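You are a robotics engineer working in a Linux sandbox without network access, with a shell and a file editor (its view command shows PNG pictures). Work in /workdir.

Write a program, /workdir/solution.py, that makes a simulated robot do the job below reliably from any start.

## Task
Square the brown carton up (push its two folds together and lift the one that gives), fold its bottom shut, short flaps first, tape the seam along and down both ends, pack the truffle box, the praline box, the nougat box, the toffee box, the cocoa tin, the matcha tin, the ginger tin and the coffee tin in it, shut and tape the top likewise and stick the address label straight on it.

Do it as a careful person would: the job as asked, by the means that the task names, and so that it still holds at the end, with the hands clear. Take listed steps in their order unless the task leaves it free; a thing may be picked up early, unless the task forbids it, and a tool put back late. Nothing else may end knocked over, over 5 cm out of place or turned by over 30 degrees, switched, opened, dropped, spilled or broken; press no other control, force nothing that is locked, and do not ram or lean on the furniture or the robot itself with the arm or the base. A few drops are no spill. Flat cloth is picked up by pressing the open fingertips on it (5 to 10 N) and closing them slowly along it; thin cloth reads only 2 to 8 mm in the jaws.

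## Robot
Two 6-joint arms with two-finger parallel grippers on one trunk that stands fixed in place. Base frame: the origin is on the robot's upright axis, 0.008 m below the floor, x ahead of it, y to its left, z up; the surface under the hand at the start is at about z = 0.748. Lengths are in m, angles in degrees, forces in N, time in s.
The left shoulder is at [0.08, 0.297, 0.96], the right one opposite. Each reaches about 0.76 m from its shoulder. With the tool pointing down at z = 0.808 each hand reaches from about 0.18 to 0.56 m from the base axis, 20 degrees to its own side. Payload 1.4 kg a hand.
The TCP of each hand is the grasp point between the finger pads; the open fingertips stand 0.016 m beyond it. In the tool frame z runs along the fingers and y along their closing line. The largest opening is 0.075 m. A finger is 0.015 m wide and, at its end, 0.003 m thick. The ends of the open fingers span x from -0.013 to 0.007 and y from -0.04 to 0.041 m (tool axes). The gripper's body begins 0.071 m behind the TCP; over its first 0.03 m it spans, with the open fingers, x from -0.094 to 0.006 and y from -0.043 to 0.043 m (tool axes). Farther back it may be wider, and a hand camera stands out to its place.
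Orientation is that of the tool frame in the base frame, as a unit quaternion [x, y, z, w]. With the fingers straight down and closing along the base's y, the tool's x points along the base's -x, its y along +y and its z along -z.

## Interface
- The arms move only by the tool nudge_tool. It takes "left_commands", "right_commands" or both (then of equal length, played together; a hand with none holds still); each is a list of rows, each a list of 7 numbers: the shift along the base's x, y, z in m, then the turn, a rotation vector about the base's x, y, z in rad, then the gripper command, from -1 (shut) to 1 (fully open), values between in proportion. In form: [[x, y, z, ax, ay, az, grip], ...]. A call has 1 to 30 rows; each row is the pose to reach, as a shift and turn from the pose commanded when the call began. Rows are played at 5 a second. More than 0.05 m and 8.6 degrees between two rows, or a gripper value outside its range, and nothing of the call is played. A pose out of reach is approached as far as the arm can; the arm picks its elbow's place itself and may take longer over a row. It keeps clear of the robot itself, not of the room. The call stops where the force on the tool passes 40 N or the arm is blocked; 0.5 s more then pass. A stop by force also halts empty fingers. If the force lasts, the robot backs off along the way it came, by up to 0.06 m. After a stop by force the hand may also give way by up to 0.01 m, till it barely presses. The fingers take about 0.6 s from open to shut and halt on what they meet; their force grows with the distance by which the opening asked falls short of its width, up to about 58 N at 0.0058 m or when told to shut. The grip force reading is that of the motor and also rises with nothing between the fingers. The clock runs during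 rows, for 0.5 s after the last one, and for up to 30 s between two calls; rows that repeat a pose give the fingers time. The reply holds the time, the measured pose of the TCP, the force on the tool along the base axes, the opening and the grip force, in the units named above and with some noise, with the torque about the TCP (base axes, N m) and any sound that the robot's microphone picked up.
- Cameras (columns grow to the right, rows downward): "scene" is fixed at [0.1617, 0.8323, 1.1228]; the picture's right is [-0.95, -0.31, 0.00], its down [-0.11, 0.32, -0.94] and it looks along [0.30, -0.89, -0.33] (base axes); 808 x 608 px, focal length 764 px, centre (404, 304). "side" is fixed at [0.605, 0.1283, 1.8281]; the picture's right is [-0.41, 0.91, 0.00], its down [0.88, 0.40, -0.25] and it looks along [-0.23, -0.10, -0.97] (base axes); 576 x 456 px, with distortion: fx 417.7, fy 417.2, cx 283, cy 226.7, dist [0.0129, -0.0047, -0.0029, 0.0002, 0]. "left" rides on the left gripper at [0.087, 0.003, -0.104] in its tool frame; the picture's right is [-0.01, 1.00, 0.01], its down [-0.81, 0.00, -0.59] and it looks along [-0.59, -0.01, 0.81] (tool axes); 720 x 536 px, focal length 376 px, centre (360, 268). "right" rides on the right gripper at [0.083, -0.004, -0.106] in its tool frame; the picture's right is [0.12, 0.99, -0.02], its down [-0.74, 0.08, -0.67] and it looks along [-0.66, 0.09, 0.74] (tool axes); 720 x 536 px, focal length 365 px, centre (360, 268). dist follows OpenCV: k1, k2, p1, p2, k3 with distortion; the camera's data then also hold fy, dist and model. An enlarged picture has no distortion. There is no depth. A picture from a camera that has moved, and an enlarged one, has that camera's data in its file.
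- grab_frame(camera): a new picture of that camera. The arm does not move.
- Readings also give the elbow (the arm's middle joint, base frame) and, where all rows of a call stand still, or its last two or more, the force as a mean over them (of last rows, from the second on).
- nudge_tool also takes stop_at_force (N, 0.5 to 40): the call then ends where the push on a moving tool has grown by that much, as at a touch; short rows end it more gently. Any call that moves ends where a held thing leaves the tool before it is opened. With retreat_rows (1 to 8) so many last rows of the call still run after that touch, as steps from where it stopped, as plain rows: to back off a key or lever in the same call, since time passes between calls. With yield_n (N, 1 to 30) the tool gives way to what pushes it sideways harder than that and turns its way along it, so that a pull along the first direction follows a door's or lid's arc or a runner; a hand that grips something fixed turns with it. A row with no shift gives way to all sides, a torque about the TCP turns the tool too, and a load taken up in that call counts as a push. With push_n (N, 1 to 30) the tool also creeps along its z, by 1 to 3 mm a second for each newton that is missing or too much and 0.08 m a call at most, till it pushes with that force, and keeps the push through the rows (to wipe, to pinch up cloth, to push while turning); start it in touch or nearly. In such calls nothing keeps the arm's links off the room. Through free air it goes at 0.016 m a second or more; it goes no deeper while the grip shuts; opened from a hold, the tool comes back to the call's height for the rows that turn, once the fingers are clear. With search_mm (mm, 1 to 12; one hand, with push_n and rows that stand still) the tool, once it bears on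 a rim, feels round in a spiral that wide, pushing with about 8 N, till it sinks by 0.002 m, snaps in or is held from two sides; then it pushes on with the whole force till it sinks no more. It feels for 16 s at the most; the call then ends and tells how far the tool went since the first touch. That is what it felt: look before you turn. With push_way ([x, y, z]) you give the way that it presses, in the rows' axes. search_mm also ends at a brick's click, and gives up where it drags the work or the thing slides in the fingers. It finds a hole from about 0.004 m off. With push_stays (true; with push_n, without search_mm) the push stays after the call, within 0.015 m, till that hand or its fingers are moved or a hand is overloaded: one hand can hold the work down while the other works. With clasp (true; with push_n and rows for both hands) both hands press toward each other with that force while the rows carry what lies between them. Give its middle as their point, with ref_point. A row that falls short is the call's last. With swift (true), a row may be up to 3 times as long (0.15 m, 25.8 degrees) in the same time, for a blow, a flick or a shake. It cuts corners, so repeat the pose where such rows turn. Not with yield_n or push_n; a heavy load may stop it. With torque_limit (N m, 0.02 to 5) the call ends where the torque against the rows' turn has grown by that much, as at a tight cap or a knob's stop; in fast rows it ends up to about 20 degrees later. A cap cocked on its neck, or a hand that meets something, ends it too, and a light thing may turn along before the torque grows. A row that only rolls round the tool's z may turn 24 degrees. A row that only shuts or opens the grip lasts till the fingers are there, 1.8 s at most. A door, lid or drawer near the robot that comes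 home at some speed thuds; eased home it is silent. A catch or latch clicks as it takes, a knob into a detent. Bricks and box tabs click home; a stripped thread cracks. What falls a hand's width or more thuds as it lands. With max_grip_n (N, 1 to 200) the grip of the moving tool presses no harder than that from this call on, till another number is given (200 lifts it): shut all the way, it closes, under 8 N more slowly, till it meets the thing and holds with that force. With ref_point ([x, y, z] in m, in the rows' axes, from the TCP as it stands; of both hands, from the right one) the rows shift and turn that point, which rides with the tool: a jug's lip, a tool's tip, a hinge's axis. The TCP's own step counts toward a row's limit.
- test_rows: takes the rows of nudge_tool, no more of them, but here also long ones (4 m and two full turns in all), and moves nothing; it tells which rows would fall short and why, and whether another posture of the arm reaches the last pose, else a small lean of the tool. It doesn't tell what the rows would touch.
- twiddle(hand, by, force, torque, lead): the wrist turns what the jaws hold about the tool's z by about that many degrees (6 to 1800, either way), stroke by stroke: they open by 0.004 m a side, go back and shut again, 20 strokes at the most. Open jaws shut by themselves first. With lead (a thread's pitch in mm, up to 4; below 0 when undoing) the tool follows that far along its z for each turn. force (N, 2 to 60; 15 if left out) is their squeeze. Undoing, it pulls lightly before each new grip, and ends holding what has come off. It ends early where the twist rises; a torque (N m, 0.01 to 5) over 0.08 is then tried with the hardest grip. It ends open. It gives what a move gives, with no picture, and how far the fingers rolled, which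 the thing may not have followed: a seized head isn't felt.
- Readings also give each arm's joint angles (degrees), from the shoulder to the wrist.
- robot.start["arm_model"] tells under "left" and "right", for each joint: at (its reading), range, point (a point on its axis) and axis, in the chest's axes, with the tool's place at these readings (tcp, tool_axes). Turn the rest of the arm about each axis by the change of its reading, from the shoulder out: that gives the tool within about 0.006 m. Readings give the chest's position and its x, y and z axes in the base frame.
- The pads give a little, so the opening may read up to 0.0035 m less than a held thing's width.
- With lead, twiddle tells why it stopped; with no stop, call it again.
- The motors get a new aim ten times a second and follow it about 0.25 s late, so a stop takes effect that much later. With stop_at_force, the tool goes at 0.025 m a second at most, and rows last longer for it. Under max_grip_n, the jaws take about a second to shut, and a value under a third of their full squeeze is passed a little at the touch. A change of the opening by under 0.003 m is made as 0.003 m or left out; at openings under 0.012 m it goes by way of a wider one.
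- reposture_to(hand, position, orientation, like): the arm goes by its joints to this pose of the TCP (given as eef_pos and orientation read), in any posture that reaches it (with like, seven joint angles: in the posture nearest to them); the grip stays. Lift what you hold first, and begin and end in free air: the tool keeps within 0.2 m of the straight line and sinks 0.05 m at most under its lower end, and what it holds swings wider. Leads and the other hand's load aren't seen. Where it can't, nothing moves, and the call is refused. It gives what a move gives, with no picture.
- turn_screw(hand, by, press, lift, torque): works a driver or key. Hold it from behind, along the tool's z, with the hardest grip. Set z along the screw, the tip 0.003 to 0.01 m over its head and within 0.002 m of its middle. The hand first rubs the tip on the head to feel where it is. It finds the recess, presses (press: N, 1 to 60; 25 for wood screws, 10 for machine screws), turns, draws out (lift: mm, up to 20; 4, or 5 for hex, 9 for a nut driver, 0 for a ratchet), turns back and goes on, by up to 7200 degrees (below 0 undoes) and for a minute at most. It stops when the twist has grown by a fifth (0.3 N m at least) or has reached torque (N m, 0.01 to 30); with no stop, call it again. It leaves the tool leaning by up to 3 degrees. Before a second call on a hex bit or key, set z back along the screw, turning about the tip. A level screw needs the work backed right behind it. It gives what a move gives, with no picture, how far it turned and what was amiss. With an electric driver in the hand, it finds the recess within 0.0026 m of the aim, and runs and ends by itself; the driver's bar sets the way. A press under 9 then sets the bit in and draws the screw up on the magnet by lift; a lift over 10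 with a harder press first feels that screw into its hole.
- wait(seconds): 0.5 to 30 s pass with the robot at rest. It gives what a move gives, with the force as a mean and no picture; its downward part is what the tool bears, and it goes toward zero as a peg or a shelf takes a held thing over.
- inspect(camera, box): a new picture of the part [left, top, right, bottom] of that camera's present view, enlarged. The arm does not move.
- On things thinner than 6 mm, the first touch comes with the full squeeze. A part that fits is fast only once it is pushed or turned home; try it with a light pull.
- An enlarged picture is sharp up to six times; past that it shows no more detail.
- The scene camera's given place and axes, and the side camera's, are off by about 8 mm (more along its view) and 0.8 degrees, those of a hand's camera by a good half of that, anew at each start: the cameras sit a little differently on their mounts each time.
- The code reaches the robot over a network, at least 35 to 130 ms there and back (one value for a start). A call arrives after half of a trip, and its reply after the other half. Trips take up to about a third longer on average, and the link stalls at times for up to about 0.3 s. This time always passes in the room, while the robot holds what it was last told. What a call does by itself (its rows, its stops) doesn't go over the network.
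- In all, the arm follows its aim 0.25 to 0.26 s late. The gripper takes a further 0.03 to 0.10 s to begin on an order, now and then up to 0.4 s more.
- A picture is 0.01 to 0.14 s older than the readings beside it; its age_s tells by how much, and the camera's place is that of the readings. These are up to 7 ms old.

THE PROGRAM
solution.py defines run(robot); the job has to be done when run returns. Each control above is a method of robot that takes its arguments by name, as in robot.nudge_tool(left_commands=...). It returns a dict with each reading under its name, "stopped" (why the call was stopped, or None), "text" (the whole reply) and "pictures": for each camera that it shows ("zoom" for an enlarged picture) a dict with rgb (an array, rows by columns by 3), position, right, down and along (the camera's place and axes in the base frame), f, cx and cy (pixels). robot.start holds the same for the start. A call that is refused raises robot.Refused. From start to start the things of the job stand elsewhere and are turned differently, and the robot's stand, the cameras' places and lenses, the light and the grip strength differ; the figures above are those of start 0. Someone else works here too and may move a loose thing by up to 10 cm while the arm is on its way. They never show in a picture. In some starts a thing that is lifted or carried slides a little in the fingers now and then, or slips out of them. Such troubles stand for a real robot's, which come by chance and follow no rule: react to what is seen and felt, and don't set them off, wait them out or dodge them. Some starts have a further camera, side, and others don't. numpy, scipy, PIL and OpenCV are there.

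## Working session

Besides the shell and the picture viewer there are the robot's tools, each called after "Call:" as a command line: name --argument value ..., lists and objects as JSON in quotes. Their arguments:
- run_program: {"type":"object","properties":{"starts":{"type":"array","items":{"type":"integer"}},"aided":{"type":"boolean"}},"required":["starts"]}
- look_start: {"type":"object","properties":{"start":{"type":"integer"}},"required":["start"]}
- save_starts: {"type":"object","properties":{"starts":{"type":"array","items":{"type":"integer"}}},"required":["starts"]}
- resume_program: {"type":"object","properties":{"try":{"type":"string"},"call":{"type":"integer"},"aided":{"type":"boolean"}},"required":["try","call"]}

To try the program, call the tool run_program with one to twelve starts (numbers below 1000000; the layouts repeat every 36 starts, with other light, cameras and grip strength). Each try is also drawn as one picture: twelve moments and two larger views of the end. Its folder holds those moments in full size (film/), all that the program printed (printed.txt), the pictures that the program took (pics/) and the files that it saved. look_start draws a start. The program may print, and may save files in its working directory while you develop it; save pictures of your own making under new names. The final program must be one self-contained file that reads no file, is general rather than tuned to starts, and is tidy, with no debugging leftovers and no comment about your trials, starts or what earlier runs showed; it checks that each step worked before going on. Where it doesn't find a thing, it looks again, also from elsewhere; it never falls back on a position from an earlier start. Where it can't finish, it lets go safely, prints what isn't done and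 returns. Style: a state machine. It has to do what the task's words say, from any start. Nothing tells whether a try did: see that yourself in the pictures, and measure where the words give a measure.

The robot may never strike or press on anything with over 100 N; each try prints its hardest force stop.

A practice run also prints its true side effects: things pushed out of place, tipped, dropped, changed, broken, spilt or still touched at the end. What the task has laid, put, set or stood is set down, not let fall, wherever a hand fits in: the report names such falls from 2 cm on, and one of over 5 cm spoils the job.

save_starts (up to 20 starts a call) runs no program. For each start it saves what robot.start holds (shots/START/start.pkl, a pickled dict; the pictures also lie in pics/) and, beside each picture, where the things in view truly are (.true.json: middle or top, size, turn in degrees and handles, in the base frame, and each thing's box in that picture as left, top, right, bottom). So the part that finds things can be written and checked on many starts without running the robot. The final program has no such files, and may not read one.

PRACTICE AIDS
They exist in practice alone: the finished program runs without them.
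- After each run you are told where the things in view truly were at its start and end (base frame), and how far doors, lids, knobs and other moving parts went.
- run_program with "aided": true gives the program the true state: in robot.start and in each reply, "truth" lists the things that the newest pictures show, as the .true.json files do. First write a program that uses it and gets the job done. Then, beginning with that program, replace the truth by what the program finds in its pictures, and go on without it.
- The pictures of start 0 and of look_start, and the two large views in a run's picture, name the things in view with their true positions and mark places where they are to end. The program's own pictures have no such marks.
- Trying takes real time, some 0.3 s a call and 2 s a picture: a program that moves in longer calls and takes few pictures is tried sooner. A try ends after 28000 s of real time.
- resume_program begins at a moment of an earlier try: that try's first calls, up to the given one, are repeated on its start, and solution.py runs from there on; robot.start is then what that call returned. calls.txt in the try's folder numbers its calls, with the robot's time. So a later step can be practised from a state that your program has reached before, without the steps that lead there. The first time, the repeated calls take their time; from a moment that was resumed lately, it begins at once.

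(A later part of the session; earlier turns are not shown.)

```bash
cd /workdir; cat src/90_work.py
```

```text
# ---------------------------------------------------------------- working on the carton

FLOOR = BOARD - WALL
PLACES = [(Box, x, y, FLOOR) for x in (-.03, .03) for y in (.02, -.02)] + [(Tin, x, 0, FLOOR) for x in (-.03, .03)] + [
    (Tin, 0, y, FLOOR + Good.HEIGHT) for y in (.03, -.03)]
TILTS = (0, 10, -10, 20, -20)


class Worker(Mover):
    """Squares, folds, tapes, tips, packs and labels."""

    # where the work is done

    def either(self, plan, carton, least=0.):
        return finest(plan.best(arm, carton.pose, self.surroundings(), None, least) for arm in self.arms)

    def fit_for_shutting(self, carton, least=0.):
        """How well the hands can fold and tape a carton that stands like this."""
        blocks, merit = self.surroundings(), self.room_for(carton)
        steps = [lambda: taping_plan().best(self.right, carton.pose, self.fixed(), None, least),
                 lambda: shutting_plan().best(self.left, carton.pose, blocks, None, least)]
        steps += [lambda plan=plan: self.either(plan, carton, least) for plan in [*map(edge_plan, ENDS + SIDES), *map(squeeze_plan, ENDS)]]
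        for step in steps:
            if merit > least:
                merit = min(merit, step().merit)
        return merit

    def packing(self, carton, place, tilt, least=0.):
        return packing_plan(tilt, *place[1:], place[0] is Box).best(self.left, carton.pose, self.surroundings(), None, least)

    def fit_for_packing(self, carton, least=0.):
        merit = self.room_for(carton)
        for place in PLACES[::-1]:
            if merit > least:
                merit = min(merit, finest(self.packing(carton, place, tilt, least / 1.6) for tilt in TILTS).merit * 1.6)
        return merit

    def work_place(self, carton, packing):
        """The best place for the carton to be shut in, or packed in."""
        fitness, yaws = (self.fit_for_packing, range(-160, -79, 10)) if packing else (self.fit_for_shutting, range(-60, -11, 6))
        model, choices = carton.changed(None, 90, **dict.fromkeys(carton.folds, 0)), []
        others = np.vstack([self.gun.balls(self.gun.pose)[::4, :3]] + [good.pose.p for good in self.goods if not good.packed])
        for foot, yaw in product(self.grid((.28, .58), (-.2, .3 if packing else .14)), yaws):
            crowd = (Block(flat(foot, yaw), (LONG / 2, SHORT / 2, 1)).distance(others) < .05).sum()
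            choices.append((1 - .06 * crowd, (foot, yaw)))
        place = pick_best(choices, lambda place, least: fitness(model.placed(*place), least))
        check(place, 'there is no place to work on the carton')
        return model.placed(*place)

    # squaring

    def squaring(self, base, blocks):
        options = [[squaring_plan(arm.side, off, max(2, round(self.carton.corner) * (self.carton.corner > 6))).best(
            arm, base, self.table.blocks(.011) + blocks[1:]) for arm in self.arms] for off in (0, -.02, .02, -.035, .035)]
        return max(options, key=lambda steps: round(min(step.merit for step in steps) * 4))

    def open_up(self, harder):
        """Push the two folds together, lift the right one, and bend the walls over so that they stay up."""
        carton, (left, right) = self.carton, self.arms
        fold = carton.pose @ (vec(-LONG / 2, 0, -WALL / 2) - heading(carton.corner) * SHORT / 2)
        base = flat((*fold[:2], self.table.z), carton.pose.yaw)
        if min(step.merit for step in self.squaring(base, self.blocks(carton))) < .45:
            steps = self.squaring(base, self.fixed())
            check(min(step.merit for step in steps) > 0, 'the hands do not reach the folds')
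            if self.make_room(zone_of(*steps)):
                return
        steps = self.squaring(base, self.blocks(carton))
        check(min(step.merit for step in steps) > 0, 'the hands cannot get at the folds')
        self.approach(*steps, opening=0)
        self.confirm_carton()
        ways = {step.arm: step.aims for step in steps}
        if carton.corner < 6:
            self.go({arm: (way[1] + Z * (self.table.z - (way[1].pose @ way[1].at)[2] - .004)).exerting(-Z * 4)
                     for arm, way in ways.items()}, speed=.03, hold=2)
            ways = {arm: [aim + Z * ((arm.pose @ arm.aim.at)[2] - self.table.z) for aim in way] for arm, way in ways.items()}
        self.go({arm: way[1] for arm, way in ways.items()}, speed=.03, hold=1)
        self.settle(left, right, tolerance=.0005)
        self.go({arm: [way[2].exerting(), *(aim.exerting(aim.force * harder) for aim in way[2:4])] for arm, way in ways.items()},
                speed=.03, hold=1)
        self.go({arm: way[4:6] for arm, way in ways.items()}, speed=.04, hold=1)
        if norm(left.lag()) + norm(right.lag()) > .03:
            self.go({arm: [aim.exerting(aim.force / 4) for aim in way[4:0:-1]] for arm, way in ways.items()}, speed=.05)
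            raise Trouble('the folds did not give')
        self.go({arm: way[6:] for arm, way in ways.items()}, speed=.045, hold=3)
        along = base.R[:, 0]
        self.go({right: [*ways[right][:-len(BENDING) - 1:-1], ways[right][-len(BENDING)] + along * .1]}, speed=.04)
        self.go({left: left.aim.pose.back(.03), right: right.aim + Z * .05})
        self.carton = carton.changed(None, 80).placed(base.p + along * (LONG / 2 + .06), carton.pose.yaw, True)
        self.likely = [carton, carton.changed(None, 35).placed(base.p + along * .18, carton.pose.yaw, True)]

    def true_up(self):
        """Hold the standing tube by both long flaps and shear it past square."""
        carton, blocks, best = self.carton, self.blocks(self.carton), [Step(), Step()]
        over = np.interp(carton.corner, (80, 85, 95, 110), (148, 140, 62, 45))
        corners = [carton.corner, *np.linspace(carton.corner, over, 5)]
        for (holder, mover), (held, moved) in product((self.arms, self.arms[::-1]), (SIDES, SIDES[::-1])):
            shifts = [carton.pose.R @ (heading(corner) - heading(carton.corner)) * SHORT * (1 if moved == 'back' else -1) for corner in corners]
            hold = pinch_plan(held, round(carton.corner), (0,)).best(holder, carton.pose, blocks)
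            if hold.merit > best[1].merit:
                move = pinch_plan(moved, round(carton.corner), (0,) * 5).best(mover, [carton.pose + k for k in shifts], blocks, hold.swept)
                move.merit = min(move.merit, hold.merit)
                best = max(best, [hold, move], key=lambda steps: steps[1].merit)
        hold, move = best
        check(move.merit > 0, 'the hands cannot take both long flaps')
        self.pinch(hold, move)
        self.go({move.arm: move.aims[2:]}, speed=.08, hold=2)
        square = move.aims[1] + carton.pose.R @ (heading(90) - heading(carton.corner)) * SHORT * np.sign(
            (carton.pose.inv() @ move.aims[1].pose.p)[1])
        self.go({move.arm: [*move.aims[-2:2:-1], square]}, speed=.06, hold=2)
        self.carton = carton.changed(carton.pose + (square.pose.p - move.aims[1].pose.p) / 2, 90)
        self.unpinch(hold.arm, move.arm)

    # folding

    def bend(self, side):
        """Press a flap down by its free edge."""
        carton = self.carton
        step = self.either(edge_plan(side, round(carton.folds[side])), carton)
        check(step.merit > 0, f'the hands cannot get at the {side} flap')
        arm, (above, first, *way) = step.arm, step.aims
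        self.approach(step, opening=0)
        self.confirm_carton()
        self.go({arm: first.exerting(-Z * 2)}, speed=.03, hold=1)
        self.carton, self.likely = carton.changed(**{side: 65 if side in ENDS else 45}), [carton, carton.changed(**{side: 25})]
        jammed = False
        for i, aim in enumerate(way):
            lag = arm.lag()
            jammed = lag[2] < -.016 and i < len(way) - 3
            if jammed:
                break
            lag[2] *= i > 2
            arm.bias += .8 * (arm.solve(arm.aim.pose + lag)[0] - arm.solve(arm.aim.pose)[0])
            self.go({arm: aim}, speed=.05, hold=1)
        arm.bias = np.zeros(6)
        self.go({arm: [arm.aim.exerting(), arm.aim.exerting() + Z * (above.pose.p[2] - arm.aim.pose.p[2])]}, speed=.045)
        return not jammed

    def crease(self, side, opening):
        """Squeeze a short flap against its wall, so that it stays down."""
        step = self.either(squeeze_plan(side), self.carton)
        check(step.merit > 0, f'the hands cannot get at the {side} flap')
        arm, aims = step.arm, step.aims
        self.approach(step, opening=Arm.FULL)
        self.confirm_carton()
        self.go({arm: aims[1:3]}, speed=.05, hold=1)
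        check(norm(arm.lag()) < .02, f'the jaws do not get over the {side} wall')
        for width in (.05, .03, opening, opening):
            self.go({arm: aims[3].exerting(opening=width)}, hold=3, max_grip_n=200)
        self.go({arm: [aim.exerting(opening=Arm.FULL) for aim in aims[2::-1]]}, speed=.035)
        self.carton, self.likely = self.carton.changed(**{side: 93}), [self.carton]

    # taping

    def roll_tape(self):
        """With the gun in the right hand: hold the long flaps shut and tape up one end, along the seam and down the other."""
        carton, (left, right) = self.carton, self.arms
        blocks, grip = self.blocks(carton), right.grip

        def roll(x, z, pitch, force=(0, 0, 0)):
            stopped = self.go({right: rolling(grip, x, z - .003, pitch, force).within(carton.pose)}, speed=.04, hold=1)
            check(not stopped, f'the tape gun was stopped: {stopped}')

        def round_corner(pitch, *points):
            for x, z in points:
                roll(x, z, pitch)
            self.settle(right)

        def swept(part):
            return Step(1, right, [rolling(grip, *k).within(carton.pose) for k in part], right.hand()).swept

        hold = shutting_plan().best(left, carton.pose, blocks, swept(TAPING[:4]))
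        steady = dab_plan((-.01, .06)).best(left, carton.pose, blocks, swept(TAPING[3:]))
        check(min(hold.merit, steady.merit) > 0, 'the left hand cannot hold the flaps down')
        self.move(right, rolling(grip, *TAPING[0]).within(carton.pose).pose)
        right.busy = True
        self.approach(hold, opening=Arm.FULL)
        self.confirm_carton()
        self.go({left: hold.aims[1:]}, speed=.04, hold=2)
        check(left.lag()[2] > -.012, 'the long flaps do not shut')
        self.carton, self.likely = carton.changed(**SHUT), [carton]
        round_corner(10, (AT_WALL + .007, -.05))
        for z in (-.05, -.035, -.02, -.004):
            roll(AT_WALL, z, 10, -X * 5)
        round_corner(10, (AT_WALL, -.004), (AT_WALL - .001, .01), (.12, ON_TOP + .003), (.104, ON_TOP + .002))
        roll(.104, ON_TOP, 10, -Z * 5)
        roll(*TAPING[3], -Z * 6)
        self.go({left: [left.aim.exerting(), left.aim.exerting() + Z * .03]})
        self.dab(steady.aims[0], 16)
        for point in TAPING[4:7]:
            roll(*point, -Z * 6)
        round_corner(-55, (-.1, ON_TOP), (-.12, ON_TOP + .002), (-AT_WALL - .001, .008), (-AT_WALL - .002, -.008))
        for z in (-.008, -.025, -.04, -.055, -.07):
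            roll(-AT_WALL, z, -55, X * 6)
        for pitch in (-46, -40, -34):
            roll(-AT_WALL, -.07, pitch, X * 6)
        roll(-AT_WALL - .03, -.07, -34)
        self.go({left: [left.aim.exerting(), left.aim.exerting() + Z * .03]})
        self.move(left, raised(left, 45))
        right.busy = False

    def dab(self, aim, force):
        """The left fingertips come down on a point and press."""
        self.travel({self.left: aim.pose + Z * .015}, self.blocks(), 0, .012)
        self.settle(self.left)
        self.go({self.left: [aim.exerting(-Z * 2), aim.exerting(-Z * force)]}, speed=.04, hold=2)

    # turning the carton over

    def tipping(self, start, goal, least=0.):
        """Both hands' steps to lift the carton by two points off its middle and lay it on its side."""
        first, last = start.pose @ PIVOT, goal.pose @ vec(0, -PIVOT[1], -WALL - PIVOT[2])
        tall, ahead = math.hypot(SHORT / 2 + BOARD - PIVOT[1], WALL + FLAP + PIVOT[2]), -goal.pose.R[:, 2]
        foot = vec(*last[:2], self.table.z) - ahead * tall * .45
        points = [first, vec(*first[:2], self.table.z + tall + .004), foot + Z * (tall + .01)]
        points += [foot + tall * (Z * cos(a) + ahead * sin(a)) - Z * .004 for a in (5, 15, 27)] + [last - Z * .003]
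        frames = [flat(point, (goal if i > 1 else start).pose.yaw) for i, point in enumerate(points)]
        return [pivot_plan(arm.side).best(arm, frames, self.surroundings(), None, least) for arm in self.arms]

    def tip_over(self, target):
        """Lay the carton, which stands on its open flaps, on its side with those toward the robot."""
        start, model = self.carton, Carton(closed=True)

        def merit(choice, least):
            goal = model.placed(*choice, True)
            value = self.room_for(goal)
            if value > least:
                value = min(value, *(step.merit for step in self.tipping(start, goal, least)))
            if value > least:
                value = min(value, max(self.carrying(goal, target, least)[0].merit,
                                       .7 * self.carrying(goal, model.placed(goal.foot + goal.pose.R[:, 2] * .04, choice[1]), least)[0].merit))
            return value

        choices = [(1 - norm(foot - start.foot) * 2 - abs(turn) / 250, (foot + heading(start.pose.yaw + turn + 90) * .04, start.pose.yaw + turn))
                   for foot in self.grid((.3, .6), (-.2, .2), .03) for turn in range(-75, 16, 15)]
        choice = pick_best(choices, merit)
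        check(choice, 'there is no room to turn the carton over')
        goal = model.placed(*choice, True)
        steps = self.tipping(start, goal)
        self.make_room(zone_of(goal, start.placed((start.foot + goal.foot) / 2, (start.pose.yaw + choice[1]) / 2)))
        inward = {step.arm: [step.arm.side * (goal if i > 1 else start).pose.R[:, 0] for i in range(7)] for step in steps}
        self.approach(*(Step(1, step.arm, [step.aims[0] + inward[step.arm][0] * -.02]) for step in steps), opening=0)
        self.confirm_carton()
        self.go({step.arm: [step.aims[0], step.aims[0].exerting(inward[step.arm][0] * 8)] for step in steps}, speed=.04, hold=2)
        self.carton, self.likely = goal, [start]
        self.go({step.arm: [aim.exerting(way * 8 + Z * .45) for aim, way in zip(step.aims, inward[step.arm])] for step in steps},
                speed=.05, spin=15, hold=2)
        self.go({step.arm: [step.aims[-1], step.aims[-1] + inward[step.arm][-1] * -.025] for step in steps}, speed=.04)

    # packing

    def stow(self, good, place, tilt):
        """Put a good in its place in the carton. A box is then pushed against the long wall."""
        arm, carton = self.left, self.carton
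        step = self.packing(carton, place, tilt)
        self.take_good(good, self.picking(good, tilt))
        self.approach(step)
        self.confirm_carton()
        self.lower(step)
        self.release(arm, arm.width + .012)
        good.packed, there = True, step.aims[-1]
        self.go({arm: there + Z * .028}, speed=.06)
        if isinstance(good, Box):
            across = carton.pose.R[:, 1] * place[2]
            self.go({arm: [(there + Z * .028).exerting(opening=0), there + (Z * .028 - across * 1.8)]}, speed=.06, hold=1)
            self.go({arm: [there + (Z * .003 - across * 1.8), there + (Z * .003 - across)]}, speed=.05, hold=1)
            self.settle(arm, tries=1)
            self.play({arm: [arm.aim.exerting(opening=opening) for opening in (.015, .03, .045, .055, .062, .062, .062, .05)]})
        self.go({arm: step.aims[-2::-1]})

    # labelling

    def labelling(self):
        """The steps that take the label, lay it on a long flap and press it down."""
        blocks, best = self.surroundings(), (0, None, None, None, None)
        for how in product(range(-60, 61, 15), (25, 35, 45), (1, -1)):
            worth = 1 - abs(how[0]) / 300 - how[1] / 200
            take = label_plan(*how).best(self.right, self.feeder.pose + Z * (Feeder.HEIGHT + .002), self.blocks(), None, best[0] / worth)
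            for y, yaw in product((-.042, .042), (180, 0)):
                if take.merit * worth > best[0]:
                    place = flat((0, y, BOARD + .006), yaw)
                    lay = label_plan(*how).best(self.right, self.carton.pose @ place, blocks + self.carton.blocks(SIDES), None, best[0] / worth)
                    points = [tuple((place @ (X * s))[:2].round(3)) for s in (.035, 0, -.035)]
                    if lay.merit > 0:
                        first = dab_plan(points[0]).best(self.left, self.carton.pose, blocks, lay.swept)
                        best = max(best, (worth * min(take.merit, lay.merit, first.merit), take, lay, first, place), key=lambda k: k[0])
        check(best[0] > 0, 'the hands cannot bring the label to the carton')
        return best[1:]

    def stick_label(self):
        left, right = self.arms
        take, lay, press, place = self.labelling()
        along = (self.carton.pose @ place).R[:, 0]
        self.approach(take, opening=.025)
        slip = self.confirm(self.feeder, right)
        near, there, off = (aim.within(slip) for aim in take.aims)
        self.go({right: [near, there]}, speed=.04, hold=1)
        self.settle(right)
        self.jaws(right, 0, hold=4, max_grip_n=200)
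        self.go({right: [off, off + Z * .03]}, speed=.04, hold=1)
        right.held, right.grip = Label('label'), (self.feeder.pose + Z * Feeder.HEIGHT).inv() @ there.pose
        down = lay.aims[1]
        self.move(right, down.pose + Z * .06)
        right.busy = True
        self.settle(right)
        self.go({right: [down + (Z * h + along * (.086 - math.sqrt(.086 ** 2 - h * h))) for h in (.04, .02, 0)]}, speed=.03, hold=1)
        self.settle(right)
        right.held = None
        self.dab(press.aims[0], 8)
        self.go({right: (down + -Z * .002).exerting(opening=.012)}, hold=3)
        away = -unit(down.pose.R[:, 2] * (1, 1, 0))
        self.go({right: [down + (away * .015 - Z * .003), down + away * .04, down + (away * .05 + Z * .04)]}, speed=.03)
        left.busy, right.busy = True, False
        self.move(right, raised(right, -35))
        for back in (.035, .07):
            self.go({left: [left.aim.exerting(), left.aim.exerting() + Z * .015]})
            self.dab(press.aims[0] + -along * back, 8)
        self.go({left: [left.aim.exerting(), left.aim.exerting() + Z * .03]})
        left.busy = False
```

```bash
cd /workdir; cat src/91_job.py; cat src/2_rig.py; cat dev/dry.py
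```

```text
# ---------------------------------------------------------------- the job

class Job(Worker):
    """The state machine. Each state does one step, or finds it done, and names the next state."""
    STEPS = ('squaring the carton', 'folding its bottom', 'taping its bottom', 'packing the goods', 'folding its top',
             'taping its top', 'putting the tape gun back', 'sticking the label on')

    def __init__(self, robot):
        super().__init__(robot)
        self.state, self.done, self.visits, self.failures = 'survey', 0, Counter(), Counter()
        self.likely, self.creased, self.jams, self.place = [], set(), 0, None

    def observe(self):
        likely, self.likely = self.likely, []
        return self.see_carton(*likely)

    def choose_place(self, packing):
        self.place = self.work_place(Carton(closed=packing or self.carton.closed), packing)
        self.reserved = zone_of(self.place) if packing else zone_of(self.place, taping_plan().best(self.right, self.place.pose, self.fixed()))

    def survey(self):
        views = self.calibrate()
        missing = [thing for thing in [self.card, self.feeder, self.gun, *self.goods] if not self.find(thing, views)]
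        for thing in missing:
            arm = self.left if isinstance(thing, Good) else self.right
            if thing is not self.card:
                self.search(thing, arm, self.carton.foot + vec(.05, arm.side * .33, 0))
        self.choose_place(False)
        return 'square'

    def square(self):
        carton = self.observe()
        if not carton.lying or carton.corner > 62:
            return 'stand'
        self.open_up(1 + .25 * min(self.failures['square', 0], 2))
        return 'square'

    def stand(self):
        """Bring the carton upright and square to where it can be shut."""
        carton = self.carton
        if carton.lying and carton.corner < 62:
            return 'square'
        if carton.lying or self.fit_for_shutting(carton) < .5 * self.fit_for_shutting(self.place):
            self.carry_toward(self.place)
        elif abs(carton.corner - 90) > 5:
            self.true_up()
        else:
            self.done, self.creased, self.jams = max(self.done, 1), set(), 0
            return 'fold'
        self.observe()
        return 'stand'

    def fold(self):
        carton = self.carton
        if carton.lying:
            return 'stand'
        standing = [side for side, fold in carton.folds.items() if fold < (45 if side in ENDS else 32)]
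        fresh = [side for side in ENDS if side not in self.creased and side not in standing]
        if standing and standing[0] in ENDS:
            self.bend(standing[0])
        elif fresh:
            self.crease(fresh[0], .012 if carton.closed or self.jams else .017)
            self.creased.add(fresh[0])
        elif not standing:
            self.done = 5 if carton.closed else 2
            return 'tape'
        elif not self.bend(standing[0]):
            self.creased, self.jams = set(), self.jams + 1
        self.observe()
        return 'fold'

    def tape(self):
        if not self.right.held:
            self.make_room(zone_of(taping_plan().best(self.right, self.carton.pose, self.fixed())))
            if self.gun_step(self.gun.pose, True).merit <= 0:
                self.turn_gun()
            self.take_gun(True)
        self.roll_tape()
        carton = self.observe()
        check(min(carton.folds[side] for side in SIDES) > 78, 'the tape does not hold the flaps')
        self.done = 6 if carton.closed else 3
        return 'lay_gun_down'

    def lay_gun_down(self):
        if self.right.held:
            self.lay_gun(self.gun.pose)
        return 'return_gun' if self.carton.closed else 'turn_over'

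    def turn_over(self):
        self.choose_place(True)
        if not self.observe().closed:
            self.tip_over(self.place)
            check(self.observe().closed, 'the carton did not turn over')
        return 'set_up'

    def set_up(self):
        """Bring the carton, open end up, to where it can be packed."""
        if not self.carton.lying and self.fit_for_packing(self.carton) > .65 * self.fit_for_packing(self.place):
            return 'pack'
        self.carry_toward(self.place)
        self.observe()
        return 'set_up'

    def pack(self):
        waiting = [good for good in self.goods if not good.packed]
        if not waiting:
            self.done = 4
            self.observe()
            self.choose_place(False)
            return 'stand'
        place = PLACES[-len(waiting)]
        goods = sorted((good for good in waiting if isinstance(good, place[0])), key=lambda good: norm(good.pose.p - self.left.chain.base))
        merits = {tilt: self.packing(self.carton, place, tilt).merit for tilt in TILTS}
        if max(merits.values()) <= 0:
            return 'set_up'
        choices = [(merit, (good, tilt)) for tilt, merit in merits.items() if merit > .6 * max(merits.values()) for good in goods]
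        choice = pick_best(choices, lambda choice, least: self.picking(*choice, least=max(least, .3)).merit)
        if choice:
            self.stow(choice[0], place, choice[1])
        else:
            self.shift_good(goods[0])
        return 'pack'

    def return_gun(self):
        if norm(self.gun.pose.p - self.gun_home.p) > .025 or angle(self.gun.pose.R, self.gun_home.R) > 12:
            self.take_gun(False)
            self.lay_gun(self.gun_home)
            self.confirm(self.gun, self.right)
        self.done = 7
        return 'label'

    def label(self):
        self.observe()
        self.stick_label()
        self.done = 8
        return 'clear_hands'

    def clear_hands(self):
        self.travel({arm: raised(arm, arm.side * 30) for arm in self.arms}, self.blocks(), Arm.FULL)
        return None

    def recover(self):
        """Take all force off, let go of what is not carried, and draw back."""
        for arm in self.arms:
            arm.restart()
            arm.busy = False
            if arm.held and arm.width < .01:
                arm.held = None
            self.go({arm: arm.aim.exerting(opening=None if arm.held else min(arm.width + .02, Arm.FULL))}, hold=2)
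            if arm.reach(arm.pose.back(.02) + Z * .03) > 0:
                self.go({arm: arm.pose.back(.02) + Z * .03}, speed=.06)
        if self.left.held:
            self.set_good_aside()
        if self.place:
            self.observe()

    def step(self):
        key = self.state, self.done
        self.visits[key] += 1
        try:
            self.state = getattr(self, self.state)()
        except Trouble as trouble:
            print(f'{self.state}: {trouble}')
            self.failures[key] += 1
            self.recover()
        check(self.failures[key] < 6 and self.visits[key] < 30, 'no headway')

    def run(self):
        try:
            while self.state:
                self.step()
        except Trouble as trouble:
            print(f'Stopped in the state {self.state}: {trouble}')
        if self.done < len(self.STEPS):
            print('Not done:', ', '.join(self.STEPS[self.done:]))


def run(robot):
    Job(robot).run()


# ---------------------------------------------------------------- moving the arms

class Trouble(Exception):
    """A step did not work."""


class Moved(Trouble):
    """A thing is not where it was thought to be."""


class Aim:
    """A way point: tool pose, the force to exert at a tool point there, and the jaws' opening (None: as before)."""

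    def __init__(self, pose, force=(0, 0, 0), opening=None, at=TIP):
        self.pose, self.force, self.opening, self.at = pose, np.array(force, float), opening, at

    def __add__(self, shift):
        return Aim(self.pose + shift, self.force, self.opening, self.at)

    def exerting(self, force=(0, 0, 0), opening=None):
        return Aim(self.pose, force, opening, self.at)

    def within(self, frame):
        return Aim(frame @ self.pose, frame.R @ self.force, self.opening, self.at)

    def toward(self, other, s):
        pose = self.pose.toward(other.pose, s)
        start, end = self.pose @ other.at, other.pose @ other.at
        return Aim(tip_at(start + (end - start) * s, pose.R, other.at), self.force + (other.force - self.force) * s,
                   other.opening, other.at)


class Arm:
    FULL = .075
    MOST = np.radians([5, 5, 5, 14, 14, 8])

    def __init__(self, name, model, reading):
        self.name, self.model, self.chest = name, model, Pose(reading['chest position'])
        self.chain = self.nominal = Chain(model, self.chest)
        self.side, self.errors = np.sign(self.chain.base[1]), np.zeros(15)
        self.held, self.grip, self.busy = None, None, False
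        self.read(reading)
        self.opening = self.width
        self.restart()

    def calibrate(self, errors):
        """Take these errors into account: six joint offsets, the base's shift, the camera's shift and turn."""
        q = self.solve(self.aim.pose)[0] + errors[:6] - self.errors[:6]
        self.errors, self.chain = errors, Chain(self.model, self.chest + errors[6:9])
        self.aim = Aim(self.chain.pose(q), self.aim.force, None, self.aim.at)

    def camera(self, read_q, mount, errors=None):
        """Where the hand's camera truly is at these joint readings."""
        errors = self.errors if errors is None else errors
        return self.nominal.pose(read_q + errors[:6]) @ mount @ twist(errors[9:]) + errors[6:9]

    def read(self, reading):
        key = self.name + '_'
        self.read_pose = Pose(reading[key + 'eef_pos'], Rotation.from_quat(reading[key + 'orientation']).as_matrix())
        self.read_q = self.nominal.solve(self.read_pose)[0]
        self.force = np.array(reading.get(key + 'mean force', reading[key + 'ft_force']))
        self.width, self.squeeze = reading[key + 'gripper_width'], reading[key + 'gripper_force']

    def restart(self):
        """After a stop the arm is told to stay where it is."""
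        self.command, self.aim, self.bias = self.read_pose, Aim(self.pose), np.zeros(6)

    @property
    def q(self):
        return self.read_q + self.errors[:6]

    @property
    def pose(self):
        return self.chain.pose(self.q)

    def solve(self, pose):
        return self.chain.solve(pose)

    def reach(self, pose):
        return self.solve(pose)[1]

    def hand(self, opening=None):
        balls = hand_balls(self.width if opening is None else opening)
        return np.vstack([balls, self.held.balls(self.grip.inv())]) if self.held else balls

    def balls(self, Q=None, hand=None):
        """The room that the other arm has to leave to this one."""
        centres, radii = self.chain.balls(self.q if Q is None else Q, self.hand() if hand is None else hand)
        return centres, radii + .02 * (np.arange(len(radii)) < len(self.chain.link) + len(hand_balls(0)))

    def row(self, aim):
        """The command that brings the soft arm, with its offsets, to an aim."""
        q = self.solve(aim.pose)[0]
        forces = [(aim.force, aim.pose @ aim.at)]
        if self.held:
            forces.append((Z * self.held.WEIGHT, aim.pose @ self.grip.inv() @ self.held.BALANCE))
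        strain = self.chain.strain(q, forces)
        return self.nominal.pose(np.clip(q + strain + self.bias - self.errors[:6], *(self.chain.limits + (.02, -.02)).T))

    def lag(self):
        """How far the tool's working point is from its aim."""
        return self.aim.pose @ self.aim.at - self.pose @ self.aim.at

    def correct(self, gain=1):
        """Add to the joints' commands what they fell short by."""
        self.bias = np.clip(self.bias + gain * (self.solve(self.aim.pose)[0] - self.q), -self.MOST, self.MOST)


class Rig:
    """Both arms and the cameras."""

    def __init__(self, robot, model):
        self.robot = robot
        self.left, self.right = self.arms = [Arm(name, model[name], robot.start) for name in ('left', 'right')]

    def other(self, arm):
        return self.right if arm is self.left else self.left

    def call(self, name, **arguments):
        try:
            reply = getattr(self.robot, name)(**arguments)
        except self.robot.Refused as refusal:
            raise Trouble(f'{name} was refused: {refusal}')
        if 'left_eef_pos' in reply:
            for arm in self.arms:
                arm.read(reply)
        return reply

    def play(self, rows, **options):
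        """Play rows of aims, equally many for each arm. Returns why it stopped early, or None."""
        lists = {}
        for arm, aims in rows.items():
            lists[arm], opening = [], arm.opening
            for aim in aims:
                if arm.reach(aim.pose) < -1:
                    raise Trouble(f'the {arm.name} hand does not reach {np.round(aim.pose.p, 3)}')
                opening = opening if aim.opening is None else aim.opening
                lists[arm].append((arm.row(aim), opening, aim))
        steps = [{arm: (arm.command, arm.opening, arm.aim) for arm in lists}]
        for row in zip(*lists.values()):
            last, row = steps[-1], dict(zip(lists, row))
            n = max(int(max(norm(row[a][0].p - last[a][0].p) / .048, angle(row[a][0].R, last[a][0].R) / 8.3)) for a in row)
            steps += [{a: (last[a][0].toward(row[a][0], (i + 1) / (n + 1)), *row[a][1:]) for a in row} for i in range(n + 1)]
        for i in range(1, len(steps), 30):
            part = steps[i:i + 30]
            commands = {arm.name + '_commands': [
                [*map(float, step[arm][0].p - arm.command.p), *map(float, rotvec(step[arm][0].R @ arm.command.R.T)),
                 float(np.clip(2 * step[arm][1] / Arm.FULL - 1, -1, 1))] for step in part] for arm in lists}
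            reply = self.call('nudge_tool', **commands, **options)
            stopped = reply['stopped'] or ('out of reach' if 'out of reach' in reply['text'] else None)
            for arm in lists:
                arm.command, arm.opening, arm.aim = part[-1][arm]
                if stopped:
                    arm.restart()
            if stopped:
                return stopped
        return None

    def go(self, ways, speed=.1, spin=30, hold=0, **options):
        """Move along straight lines through way points (poses or aims), the arms in step."""
        ways = {arm: [w if isinstance(w, Aim) else Aim(w) for w in (way if isinstance(way, list) else [way])]
                for arm, way in ways.items()}
        rows, last = {arm: [] for arm in ways}, {arm: arm.aim for arm in ways}
        for i in range(max(map(len, ways.values()))):
            aims = {arm: way[min(i, len(way) - 1)] for arm, way in ways.items()}
            seconds = max(max(norm(a.pose @ a.at - last[arm].pose @ a.at) / speed, angle(a.pose.R, last[arm].pose.R) / spin,
                              norm(a.force - last[arm].force) / 15) for arm, a in aims.items())
            n = max(1, math.ceil(seconds * 5 - .2))
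            for arm, aim in aims.items():
                rows[arm] += [last[arm].toward(aim, (j + 1) / n) for j in range(n)]
            last = aims
        return self.play({arm: row + row[-1:] * hold for arm, row in rows.items()}, **options)

    def jaws(self, arm, opening, hold=2, **options):
        aim = arm.aim
        return self.play({arm: [Aim(aim.pose, aim.force, opening, aim.at)] * (1 + hold)}, **options)

    def settle(self, *arms, tolerance=.0015, tries=3):
        """Make up for friction and load until the tools are where they are aimed."""
        for _ in range(tries):
            late = [arm for arm in arms if norm(arm.lag()) > tolerance]
            if not late:
                return
            for arm in late:
                arm.correct()
            self.play({arm: [arm.aim] * 2 for arm in late})

    def creep(self, ways, speed=.06, **options):
        """Follow way points one call at a time, each made up for how far the soft arms fell short of the last."""
        for i in range(max(map(len, ways.values()))):
            for arm in ways:
                arm.correct(.9)
            stopped = self.go({arm: way[min(i, len(way) - 1)] for arm, way in ways.items()}, speed, hold=1, **options)
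            if stopped:
                return stopped
        return None

    def space(self, arm, blocks, opening=None, other=True):
        opening = max(arm.width, opening or 0)
        return Space(arm.chain, arm.hand(opening), blocks, self.other(arm).balls() if other else None)

    def travel(self, goals, blocks, opening=None, margin=.02, pace=1.):
        """Bring the hands to poses by a free way: together where that is clear, else one after the other."""
        ends, openings = {}, opening if isinstance(opening, dict) else dict.fromkeys(goals, opening)
        for arm, pose in goals.items():
            ends[arm], reach = arm.solve(pose)
            if reach < 0:
                raise Trouble(f'the {arm.name} hand does not reach {np.round(pose.p, 3)}')
        rows = None
        if len(goals) == 2:
            ways = {arm: self.space(arm, blocks, openings.get(arm), False).route(arm.q, q, margin) for arm, q in ends.items()}
            if all(ways.values()):
                rows = {arm: joint_rows(arm.chain, way, pace) for arm, way in ways.items()}
                n = max(map(len, rows.values()))
                rows = {arm: np.array(r + r[-1:] * (n - len(r))) for arm, r in rows.items()}
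                gaps = gap_between(*(arm.balls(r) for arm, r in rows.items()))
                if gaps.min() < min(.03, gaps[0] - .002, gaps[-1] - .002):
                    rows = None
        if rows:
            return self.follow(rows, openings)
        waiting = list(goals)
        while waiting:
            for arm in waiting:
                space = self.space(arm, blocks, openings.get(arm))
                way = space.route(arm.q, ends[arm], margin) if len(waiting) == 1 or gap_between(
                    arm.balls(ends[arm]), space.other)[0] > 0 else None
                if way:
                    break
            else:
                raise Trouble(f'no free way for the {arm.name} hand')
            self.follow({arm: joint_rows(arm.chain, way, pace)}, openings)
            waiting.remove(arm)

    def follow(self, rows, openings):
        for arm in rows:
            arm.bias = np.zeros(6)
        stopped = self.play({arm: [Aim(arm.chain.pose(q), opening=openings.get(arm)) for q in r] for arm, r in rows.items()})
        if stopped:
            raise Trouble(f'an arm was stopped on its way: {stopped}')


def joint_rows(chain, way, pace):
    """Rows along joint way points, with a short rest at each sharp corner."""
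    rows = []
    for i, (a, b) in enumerate(zip(way, way[1:])):
        if i and np.dot(unit(b - a + 1e-9), unit(a - way[i - 1] + 1e-9)) < .7:
            rows.append(a)
        poses = [chain.pose(q) for q in np.linspace(a, b, 5)]
        length = sum(max(norm(u.p - v.p) / .04, angle(u.R, v.R) / 8) for u, v in zip(poses, poses[1:]))
        rows += list(np.linspace(a, b, int(max(length, np.abs(b - a).max() / .15) / pace) + 2)[1:])
    return rows
"""Dry run: ideal robot, beliefs are true."""
from u import *
import u, traceback
class Fake:
    class Refused(Exception): pass
    def __init__(s,n):
        s.start=dict(start_of(n)); s.t=0
        s.P={h:Pose(s.start[h+'_eef_pos'],Rotation.from_quat(s.start[h+'_orientation']).as_matrix()) for h in ('left','right')}; s.w={h:.075 for h in s.P}
    def nudge_tool(s,**k):
        r=dict(stopped=None,text='')
        for h in s.P:
            if h+'_commands' in k:
                c=k[h+'_commands'][-1]; n=len(k[h+'_commands'])
                s.P[h]=Pose(s.P[h].p+c[:3],expm(c[3:6])@s.P[h].R); s.w[h]=(c[6]+1)/2*.075
            r.update({h+'_eef_pos':s.P[h].p,h+'_orientation':Rotation.from_matrix(s.P[h].R).as_quat(),h+'_ft_force':np.zeros(3),h+'_gripper_width':max(s.w[h],s.job.want.get(h,0)),h+'_gripper_force':0})
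        s.t+=n*.2+.7
        return r
STIFFNESS[:]=1e6
class Dry(Job):
    def __init__(s,n,lay):
        s.want={}; f=Fake(n); f.job=s; super().__init__(f); s.lay=lay; s.out=[]
    def calibrate(s):
        L=s.lay; s.table=Table.__new__(Table); s.table.pose=flat(*L['table']); s.table.z=L['carton'][2]
        s.carton=Carton(corner=2).placed(L['carton'][:3],L['carton'][3],True)
    def find(s,t,views): t.pose=flat((*s.lay[t.name.replace('tape ','').replace('label ','')][0][:2],s.table.z),s.lay[t.name.replace('tape ','').replace('label ','')][1]); return True
    def look(s,arm=None): s.robot.t+=2
    def fit_carton(s,views,guess): return (.9 if guess is s.carton else .5),guess
    def confirm(s,t,arm):
        if t is not s.feeder and s.state!='return_gun' or t is s.gun and norm(t.pose.p-s.gun_home.p)>.01: s.want[arm.name]=.046 if isinstance(t,Good) else .02
        return Pose()
    def release(s,arm,o): s.want.pop(arm.name,0); super().release(arm,o)
    def approach(s,*steps,**k):
        s.low=min([s.low]+[st.merit for st in steps]); super().approach(*steps,**k)
    def shift_good(s,g,*a): s.out.append('g'); super().shift_good(g,*a)
    def turn_gun(s,*a): super().turn_gun(*a); s.out.append('GUN%d(%.2f,%.2f,%.0f)'%(s.gun_turned,*s.gun.pose.p[:2],s.gun.pose.yaw))
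    def choose_place(s,p): super().choose_place(p); s.out.append('P(%.2f,%.2f,%.0f)'%(*s.place.pose.p[:2],s.place.pose.yaw))
    def carry_toward(s,t): super().carry_toward(t); s.out.append('C(%.2f,%.2f,%.0f)'%(*s.carton.pose.p[:2],s.carton.pose.yaw))
def dry(n,lay,tb=False):
    j=Dry(n%100,lay); t0=time.time(); last=None
    try:
        while j.state:
            if j.state!=last: j.low=1; t1=time.time(); last=j.state; k=0
            j.state=getattr(j,j.state)(); k+=1
            check(k<25,'loop')
            if j.state!=last: j.out.append('%s:%.1f'%(last,j.low)+('/%.0fs'%(time.time()-t1) if time.time()-t1>3 else ''))
        r='ok'
    except Trouble as e:
        r='FAIL %s: %s @%s'%(j.state,e,[f.name for f in traceback.extract_tb(e.__traceback__)][2:-1])
    print(n,r,'cpu %.0f sim %.0f'%(time.time()-t0,j.robot.t),' '.join(j.out),flush=True)
    return j
LAY=pickle.load(open('/workdir/dev/layouts.pkl','rb'))
if __name__=='__main__':
    for n in map(int,sys.argv[1:]) if sys.argv[1:] else LAY: dry(n,LAY[n])
```

```bash
cd /workdir; cat dev/u.py; sed -n 1,60p dev/xlib.py; cat src/4_things.py
```

```text
import os; os.environ['OPENBLAS_NUM_THREADS']='1'
import glob, pickle, time, json, sys
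from PIL import Image
for f in sorted(glob.glob('/workdir/src/[0-9]*.py')): exec(compile(open(f).read(), f, 'exec'))
np.set_printoptions(precision=3, suppress=True, linewidth=170)
SURVEYED=[1,2,4,7,9,10,11,13,14,15,16,17]
def start_of(n): return pickle.load(open(f'/workdir/shots/{n}/start.pkl','rb'))
def arms_of(n):
    s=start_of(n); return [Arm(h,s['arm_model'][h],s) for h in ('left','right')]
def survey_views(n, arms, names=None, run='059'):
    d=f'/workdir/runs/{run}_start{n}/'; out=[]
    for c in pickle.load(open(d+'log.pkl','rb')):
        if c['cam']=='side' or not c['name'] or (names and c['name'] not in names): continue
        for a,r in zip(arms,c['arms']): a.read_pose,a.read_q,a.width=Pose(r['p'],r['R']),r['q'],r['w']
        v=View(dict(c,rgb=np.array(Image.open(d+c['name']+'.png').convert('RGB'))),arms,{a.name:a for a in arms}.get(c['cam'])); v.name=c['name']; out.append(v)
    return out
def truth_of(n): return pickle.load(open(f'/workdir/runs/059_start{n}/truth.pkl','rb'))
def grid(ims, cols, path='/tmp/g.png'):
    h=max(i.shape[0] for i in ims); w=max(i.shape[1] for i in ims)
    ims=[np.pad(i,((0,h-i.shape[0]),(0,w-i.shape[1]),(0,0))) for i in ims]; ims+=[ims[0]*0]*(-len(ims)%cols)
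    cv2.imwrite(path,np.vstack([np.hstack(ims[i:i+cols]) for i in range(0,len(ims),cols)]))
def drawn(found, w=400, crop=False):
    m,off,pl=found; v=m.view; im=v.rgb[:,:,::-1]; o=np.zeros(2)
    if crop:
        c=(m.pixels.max(0)+m.pixels.min(0))/2; r=max((m.pixels.max(0)-m.pixels.min(0))*(.5,.67))+15; o=c-(r,r*.75)
        im=cv2.getRectSubPix(np.ascontiguousarray(im),(int(2*r),int(1.5*r)),tuple(map(float,c))); o=c-(np.array(im.shape[1::-1])-1)/2
    s=w/im.shape[1]; im=cv2.resize(im,None,fx=s,fy=s,interpolation=cv2.INTER_AREA if s<1 else cv2.INTER_CUBIC)
    for p,f,t in zip((m.pixels-o+.5)*s-.5,off,pl):
        cv2.circle(im,tuple(np.round(p*8).astype(int).tolist()),9,(0,255,0) if t>.4 and abs(f)<1.5 else (0,0,255) if t>.4 else (255,0,0),-1,cv2.LINE_AA,3)
    cv2.putText(im,getattr(v,'name',''),(3,14),0,.5,(0,255,255),1); return im
def show(fits, cols=3, w=500, crop=False):
    grid([drawn(f,w,crop) for fit in (fits if isinstance(fits,list) else [fits]) for f in fit.found],cols)
def calibrated(n):
    x=pickle.load(open('/workdir/dev/cal.pkl','rb'))[n]; arms=arms_of(n)
    arms[0].calibrate(x[4:19]); arms[1].calibrate(x[19:34]); V=survey_views(n,arms)
    for v in V:
        if not v.arm: v.pose=v.given@twist(x[34:])
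    T=truth_of(n); t=T['brown carton']; G=flat(x[:3],x[3])@flat(vec(*t['centre'])-Z*BOARD/2,t['yaw']).inv()
    return arms,V,x,{k:flat(G@t['centre'],t['yaw']) for k,t in T.items() if 'yaw' in t and 'centre' in t}

import pickle, os, time
from itertools import product
from PIL import Image
np.set_printoptions(precision=4, suppress=True, linewidth=170)
MODEL = pickle.load(open('/workdir/shots/0/start.pkl', 'rb'))['arm_model']
DOWN = frame(-Z, -X)


class Dev(Rig):
    def __init__(s, robot, keep=None, n=0, cal=None):
        s.n = n; s.truth = {}; s.log = []; s.extra = {}
        super().__init__(robot, robot.start.get('arm_model') or MODEL)
        if keep:
            k = pickle.load(open('/workdir/runs/' + keep + '.pkl', 'rb'))
            s.n, s.truth, s.extra = k['n'], k['truth'], k['extra']
            for a, d in zip(s.arms, k['arms']):
                a.command = Pose(*d['command'])
                a.aim = Aim(Pose(*d['pose']), d['force'], None, d['at'])
                a.opening, a.load, a.weight, a.bias = d['rest']
                if len(a.bias) == 3: a.bias = np.zeros(6)
        if cal is not None:
            for i, a in enumerate(s.arms):
                aim = a.aim
                a.calibrate(pickle.load(open(f'/workdir/dev/cal{cal}.pkl', 'rb'))[a.name])
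                if keep and np.any(k['arms'][i].get('errors', 0)): a.aim = aim
        s.tr(robot.start)

    def tr(s, r):
        s.last = {t['name']: t for t in r.get('truth') or []}
        s.truth.update(s.last)

    def call(s, name, **k):
        s.n += 1
        r = super().call(name, **k); s.tr(r); s.reply = r
        if name == 'nudge_tool':
            extra = [l for l in r['text'].split('\n') if not (l.startswith(('left_', 'right_', 'chest', 'time')) or 'joints allow' in l)]
            if extra or r['stopped']: print('  !!', s.n, r['stopped'], extra)
        return r

    def say(s, *arms):
        for a in arms or s.arms:
            print(f'#{s.n} {a.name[0]} tip', a.pose @ a.aim.at, 'e', np.round((a.pose @ a.aim.at - a.aim.pose @ a.aim.at) * 1e3).astype(int), 'F', np.round(a.force, 1), 'w%.1f' % (a.width * 1e3))

    def pic(s, cam, name=None, box=None):
        r = s.call('inspect', camera=cam, box=[int(b) for b in box]) if box is not None else s.call('grab_frame', camera=cam)
        c = dict(r['pictures']['zoom' if box is not None else cam])
        rec = {k: v for k, v in c.items() if k != 'rgb'}
        rec.update(cam=cam, n=s.n, name=name, truth=dict(s.last), arms=[dict(p=a.read_pose.p, R=a.read_pose.R, q=a.read_q, w=a.width, f=a.force) for a in s.arms])
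        s.log.append(rec); pickle.dump(s.log, open('log.pkl', 'wb'))
        if name: Image.fromarray(c['rgb']).save(name + '.png')
        return c

    def zoom(s, cam, base, P, rad, name):
        Q = np.array([base[k] for k in ('right', 'down', 'along')]) @ (P - base['position'])
        u = Q[:2] / Q[2] * base['f'] + [base['cx'], base['cy']]; r = rad / Q[2] * base['f']
        H, W = base['rgb'].shape[:2]
        return s.pic(cam, name, [max(0, u[0] - r * 1.3), max(0, u[1] - r), min(W, u[0] + r * 1.3), min(H, u[1] + r)])

    def keep(s, tag):


# ---------------------------------------------------------------- the things on the table

class Table:
    """The table top, with its frame at the near left corner."""
    WIDTH = 1.275

    def __init__(self, views, height):
        dark, w = votes(views, DARK, height), self.WIDTH
        edges = [np.vstack([line((-d, 0), (-d, -w)), line((0, d), (.25, d)), line((0, -w - d), (.25, -w - d))]) for d in (.01, -.01)]
        place, yaw, self.score = seek([(dark, edges[0], 1), (dark, edges[1], -1)], range(-15, 16))
        self.z, self.pose = height, flat(place + Z * height, yaw)

    def inside(self, points):
        """How far points lie within the edges."""
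        x, y, _ = np.moveaxis(self.pose.inv() @ points, -1, 0)
        return np.minimum(x, np.minimum(-y, y + self.WIDTH))

    def blocks(self, sunk=0):
        return [Block(self.pose @ Pose((.4, -self.WIDTH / 2, -.1 - sunk)), (.41, self.WIDTH / 2 + .01, .1))]


class Thing:
    """Something that stands upright, with its frame at its foot."""
    SURE, TURN = .65, 4

    def __init__(self, name):
        self.name, self.pose = name, None

    def find(self, views, height, allowed):
        """Seek it all over the allowed part of the table."""
        place, yaw, score = seek(self.probes(lambda colour, z: votes(views, colour, height + z)), self.YAWS, allowed)
        return score > self.SURE and self.refine(views, flat(place + Z * height, yaw))

    def refine(self, views, guess):
        """Measure it near a guess. Tells whether it is there."""
        fit = Fit(lambda x: self.solids(flat(x[:3], x[3])), [*guess.p, guess.yaw], (.01, .01, .0015, self.TURN), views, step=6)
        there = fit.share > .33 and fit.count > 12
        if there:
            self.pose = flat(fit.x[:3], fit.x[3])
        return there

    def balls(self, pose):
        return np.column_stack([pose @ self.BALLS[:, :3], self.BALLS[:, 3]])


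class Good(Thing):
    """A box or tin to be packed."""
    HEIGHT, WEIGHT, BALANCE, BALLS = .0365, .4, vec(0, 0, .018), np.array([(0, 0, .018, .028)])

    def __init__(self, name, colour):
        super().__init__(name)
        self.colour, self.packed = colour, False


class Box(Good):
    YAWS, TURN, SURE = range(0, 90, 10), 15, .5
    OUTLINE = oblong(-.023, .023, -.023, .023)

    def probes(self, votes_at):
        top = votes_at(self.colour, self.HEIGHT - .004)
        return [(votes_at(self.colour, .015), filled(self.OUTLINE * .7), .7), (top, border(self.OUTLINE * .8), .5),
                (top, border(self.OUTLINE * 1.35), -.5), (top, disc(0, 0, .05), -.3)]

    def solids(self, pose):
        return [Solid(pose, self.OUTLINE, 0, .036, self.colour)]

    def blocks(self):
        return [Block(self.pose + Z * .018, (.023, .023, .018))]


class Tin(Good):
    YAWS, TURN = (0,), .01

    def probes(self, votes_at):
        lid, body = votes_at(CREAM, self.HEIGHT), votes_at(self.colour, self.HEIGHT - .007)
        return [(lid, filled(disc(0, 0, .012)), .6), (lid, disc(0, 0, .028), -.4), (body, disc(0, 0, .021), .7),
                (votes_at(self.colour, .012), disc(0, 0, .01), .3), (body, disc(0, 0, .045), -.7)]

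    def solids(self, pose):
        return [Solid(pose, disc(0, 0, .0233), 0, .037, self.colour), Solid(pose, disc(0, 0, .018, 16), .037, .0372, CREAM)]

    def blocks(self):
        return [Block(flat(self.pose.p + Z * .0185, yaw), (.0215, .0125, .0185)) for yaw in (0, 60, 120)]


def all_goods():
    return [Box('truffle box', Colour((148, 188), (.33, 2))), Box('praline box', Colour((200, 235), (.4, 2))),
            Box('nougat box', Colour((315, 357), (.3, .8))), Box('toffee box', Colour((16, 37), (.6, 2))),
            Tin('cocoa tin', RED), Tin('matcha tin', Colour((62, 105), (.38, 2))),
            Tin('ginger tin', Colour((32, 54), (.55, 2))), Tin('coffee tin', Colour(light=(-1, .36)))]


class Gun(Thing):
    """The tape gun, lying on its side: x runs from the handle to the nose."""
    YAWS = range(-180, 180, 5)
    ROLLER, ROLLER_RADIUS, BALANCE, WEIGHT = vec(.1422, -.052, .03), .0115, vec(.015, 0, .029), 4.4
    HANDLE, ROLL, HUB = oblong(-.153, -.024, -.0272, -.0078), disc(.036, .0095, .0537, 28), disc(.036, .0095, .0373, 24)
    BALLS = np.array([(*p, .029, .028) for p in disc(.038, .009, .028, 8)]
                     + [(.1422, -.052, z, .0115) for z in (.012, .029, .044)]
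                     + [(x, y, z, r) for x, y, r in ((.122, -.036, .012), (.1, -.04, .014)) for z in (.014, .041)]
                     + [(x, -.0175, .027, .014) for x in np.linspace(-.141, -.03, 6)])

    def probes(self, votes_at):
        red, amber, handle = votes_at(RED, .052), votes_at(AMBER, .045), votes_at(RED, .03)
        return [(red, filled(disc(.036, .0095, .03)), .5), (amber, disc(.036, .0095, .047), .5),
                (handle, line((-.145, -.0175), (-.03, -.0175)), .7)]

    def solids(self, pose):
        return [Solid(pose, self.ROLL, .003, .052, AMBER), Solid(pose, self.HUB, .052, .0525, RED),
                Solid(pose, self.HANDLE, .0125, .043, RED), Solid(pose, oblong(.08, .154, -.064, -.02), 0, .056)]

    def blocks(self):
        return [Block(self.pose @ flat((.036, .0095, .027), yaw), (.05, .029, .027)) for yaw in (0, 60, 120)] + [
            Block(self.pose @ Pose((.118, -.04, .027)), (.036, .024, .027)),
            Block(self.pose @ Pose((-.085, -.0175, .022)), (.069, .011, .022))]


class Feeder(Thing):
    """The label feeder. Its frame lies under the middle of the label, x away from the label's free end."""
    YAWS, HEIGHT = range(-180, 180, 5), .075

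    def probes(self, votes_at):
        white, navy = votes_at(WHITE, self.HEIGHT), votes_at(NAVY, self.HEIGHT - .005)
        rim = [line((0, .047), (.075, .047)), line((.075, .047), (.075, -.047)), line((.075, -.047), (0, -.047))]
        return [(white, filled(oblong(-.045, .025, -.028, .028)), .6), (white, border(oblong(-.06, .04, -.042, .042)), -.4),
                (navy, np.vstack(rim), .6)]

    def solids(self, pose):
        return [Solid(pose, oblong(-.05, .031, -.0325, .0325), self.HEIGHT, self.HEIGHT + .0003, WHITE),
                Solid(pose, oblong(-.025, .092, -.06, .06), 0, self.HEIGHT - .002, DARK)]

    def blocks(self):
        return [Block(self.pose @ Pose((.033, 0, .037)), (.059, .06, .037))]


class Label(Thing):
    """The address label as it hangs from the jaws."""
    WEIGHT, BALANCE = 0, vec(0, 0, 0)
    BALLS = np.array([(x, y, z, .014) for x, z in ((0, -.005), (.035, -.02)) for y in (-.02, .02)])


class Card(Thing):
    """The instruction card that leans behind the work, with its frame in the middle of its lower edge."""
    YAWS, SURE = range(-40, 41, 2), .5

    def probes(self, votes_at):
        cream = votes_at(CREAM, 0)
        ends = [line((.01, side * .235), (.01, side * .26)) for side in (1, -1)]
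        return [(cream, filled(oblong(.01, .04, -.21, .21)), 1), (cream, line((-.012, -.22), (-.012, .22)), -.5),
                (cream, np.vstack(ends), -.3)]

    def solids(self, pose):
        return [Solid(pose @ Pose(R=rot(Y, -60)), oblong(0, .3, -.21, .21), 0, .001, CREAM)]

    def blocks(self):
        return [Block(self.pose @ Pose(R=rot(Y, -60)) @ Pose((.15, 0, -.08)), (.155, .215, .082))]
```

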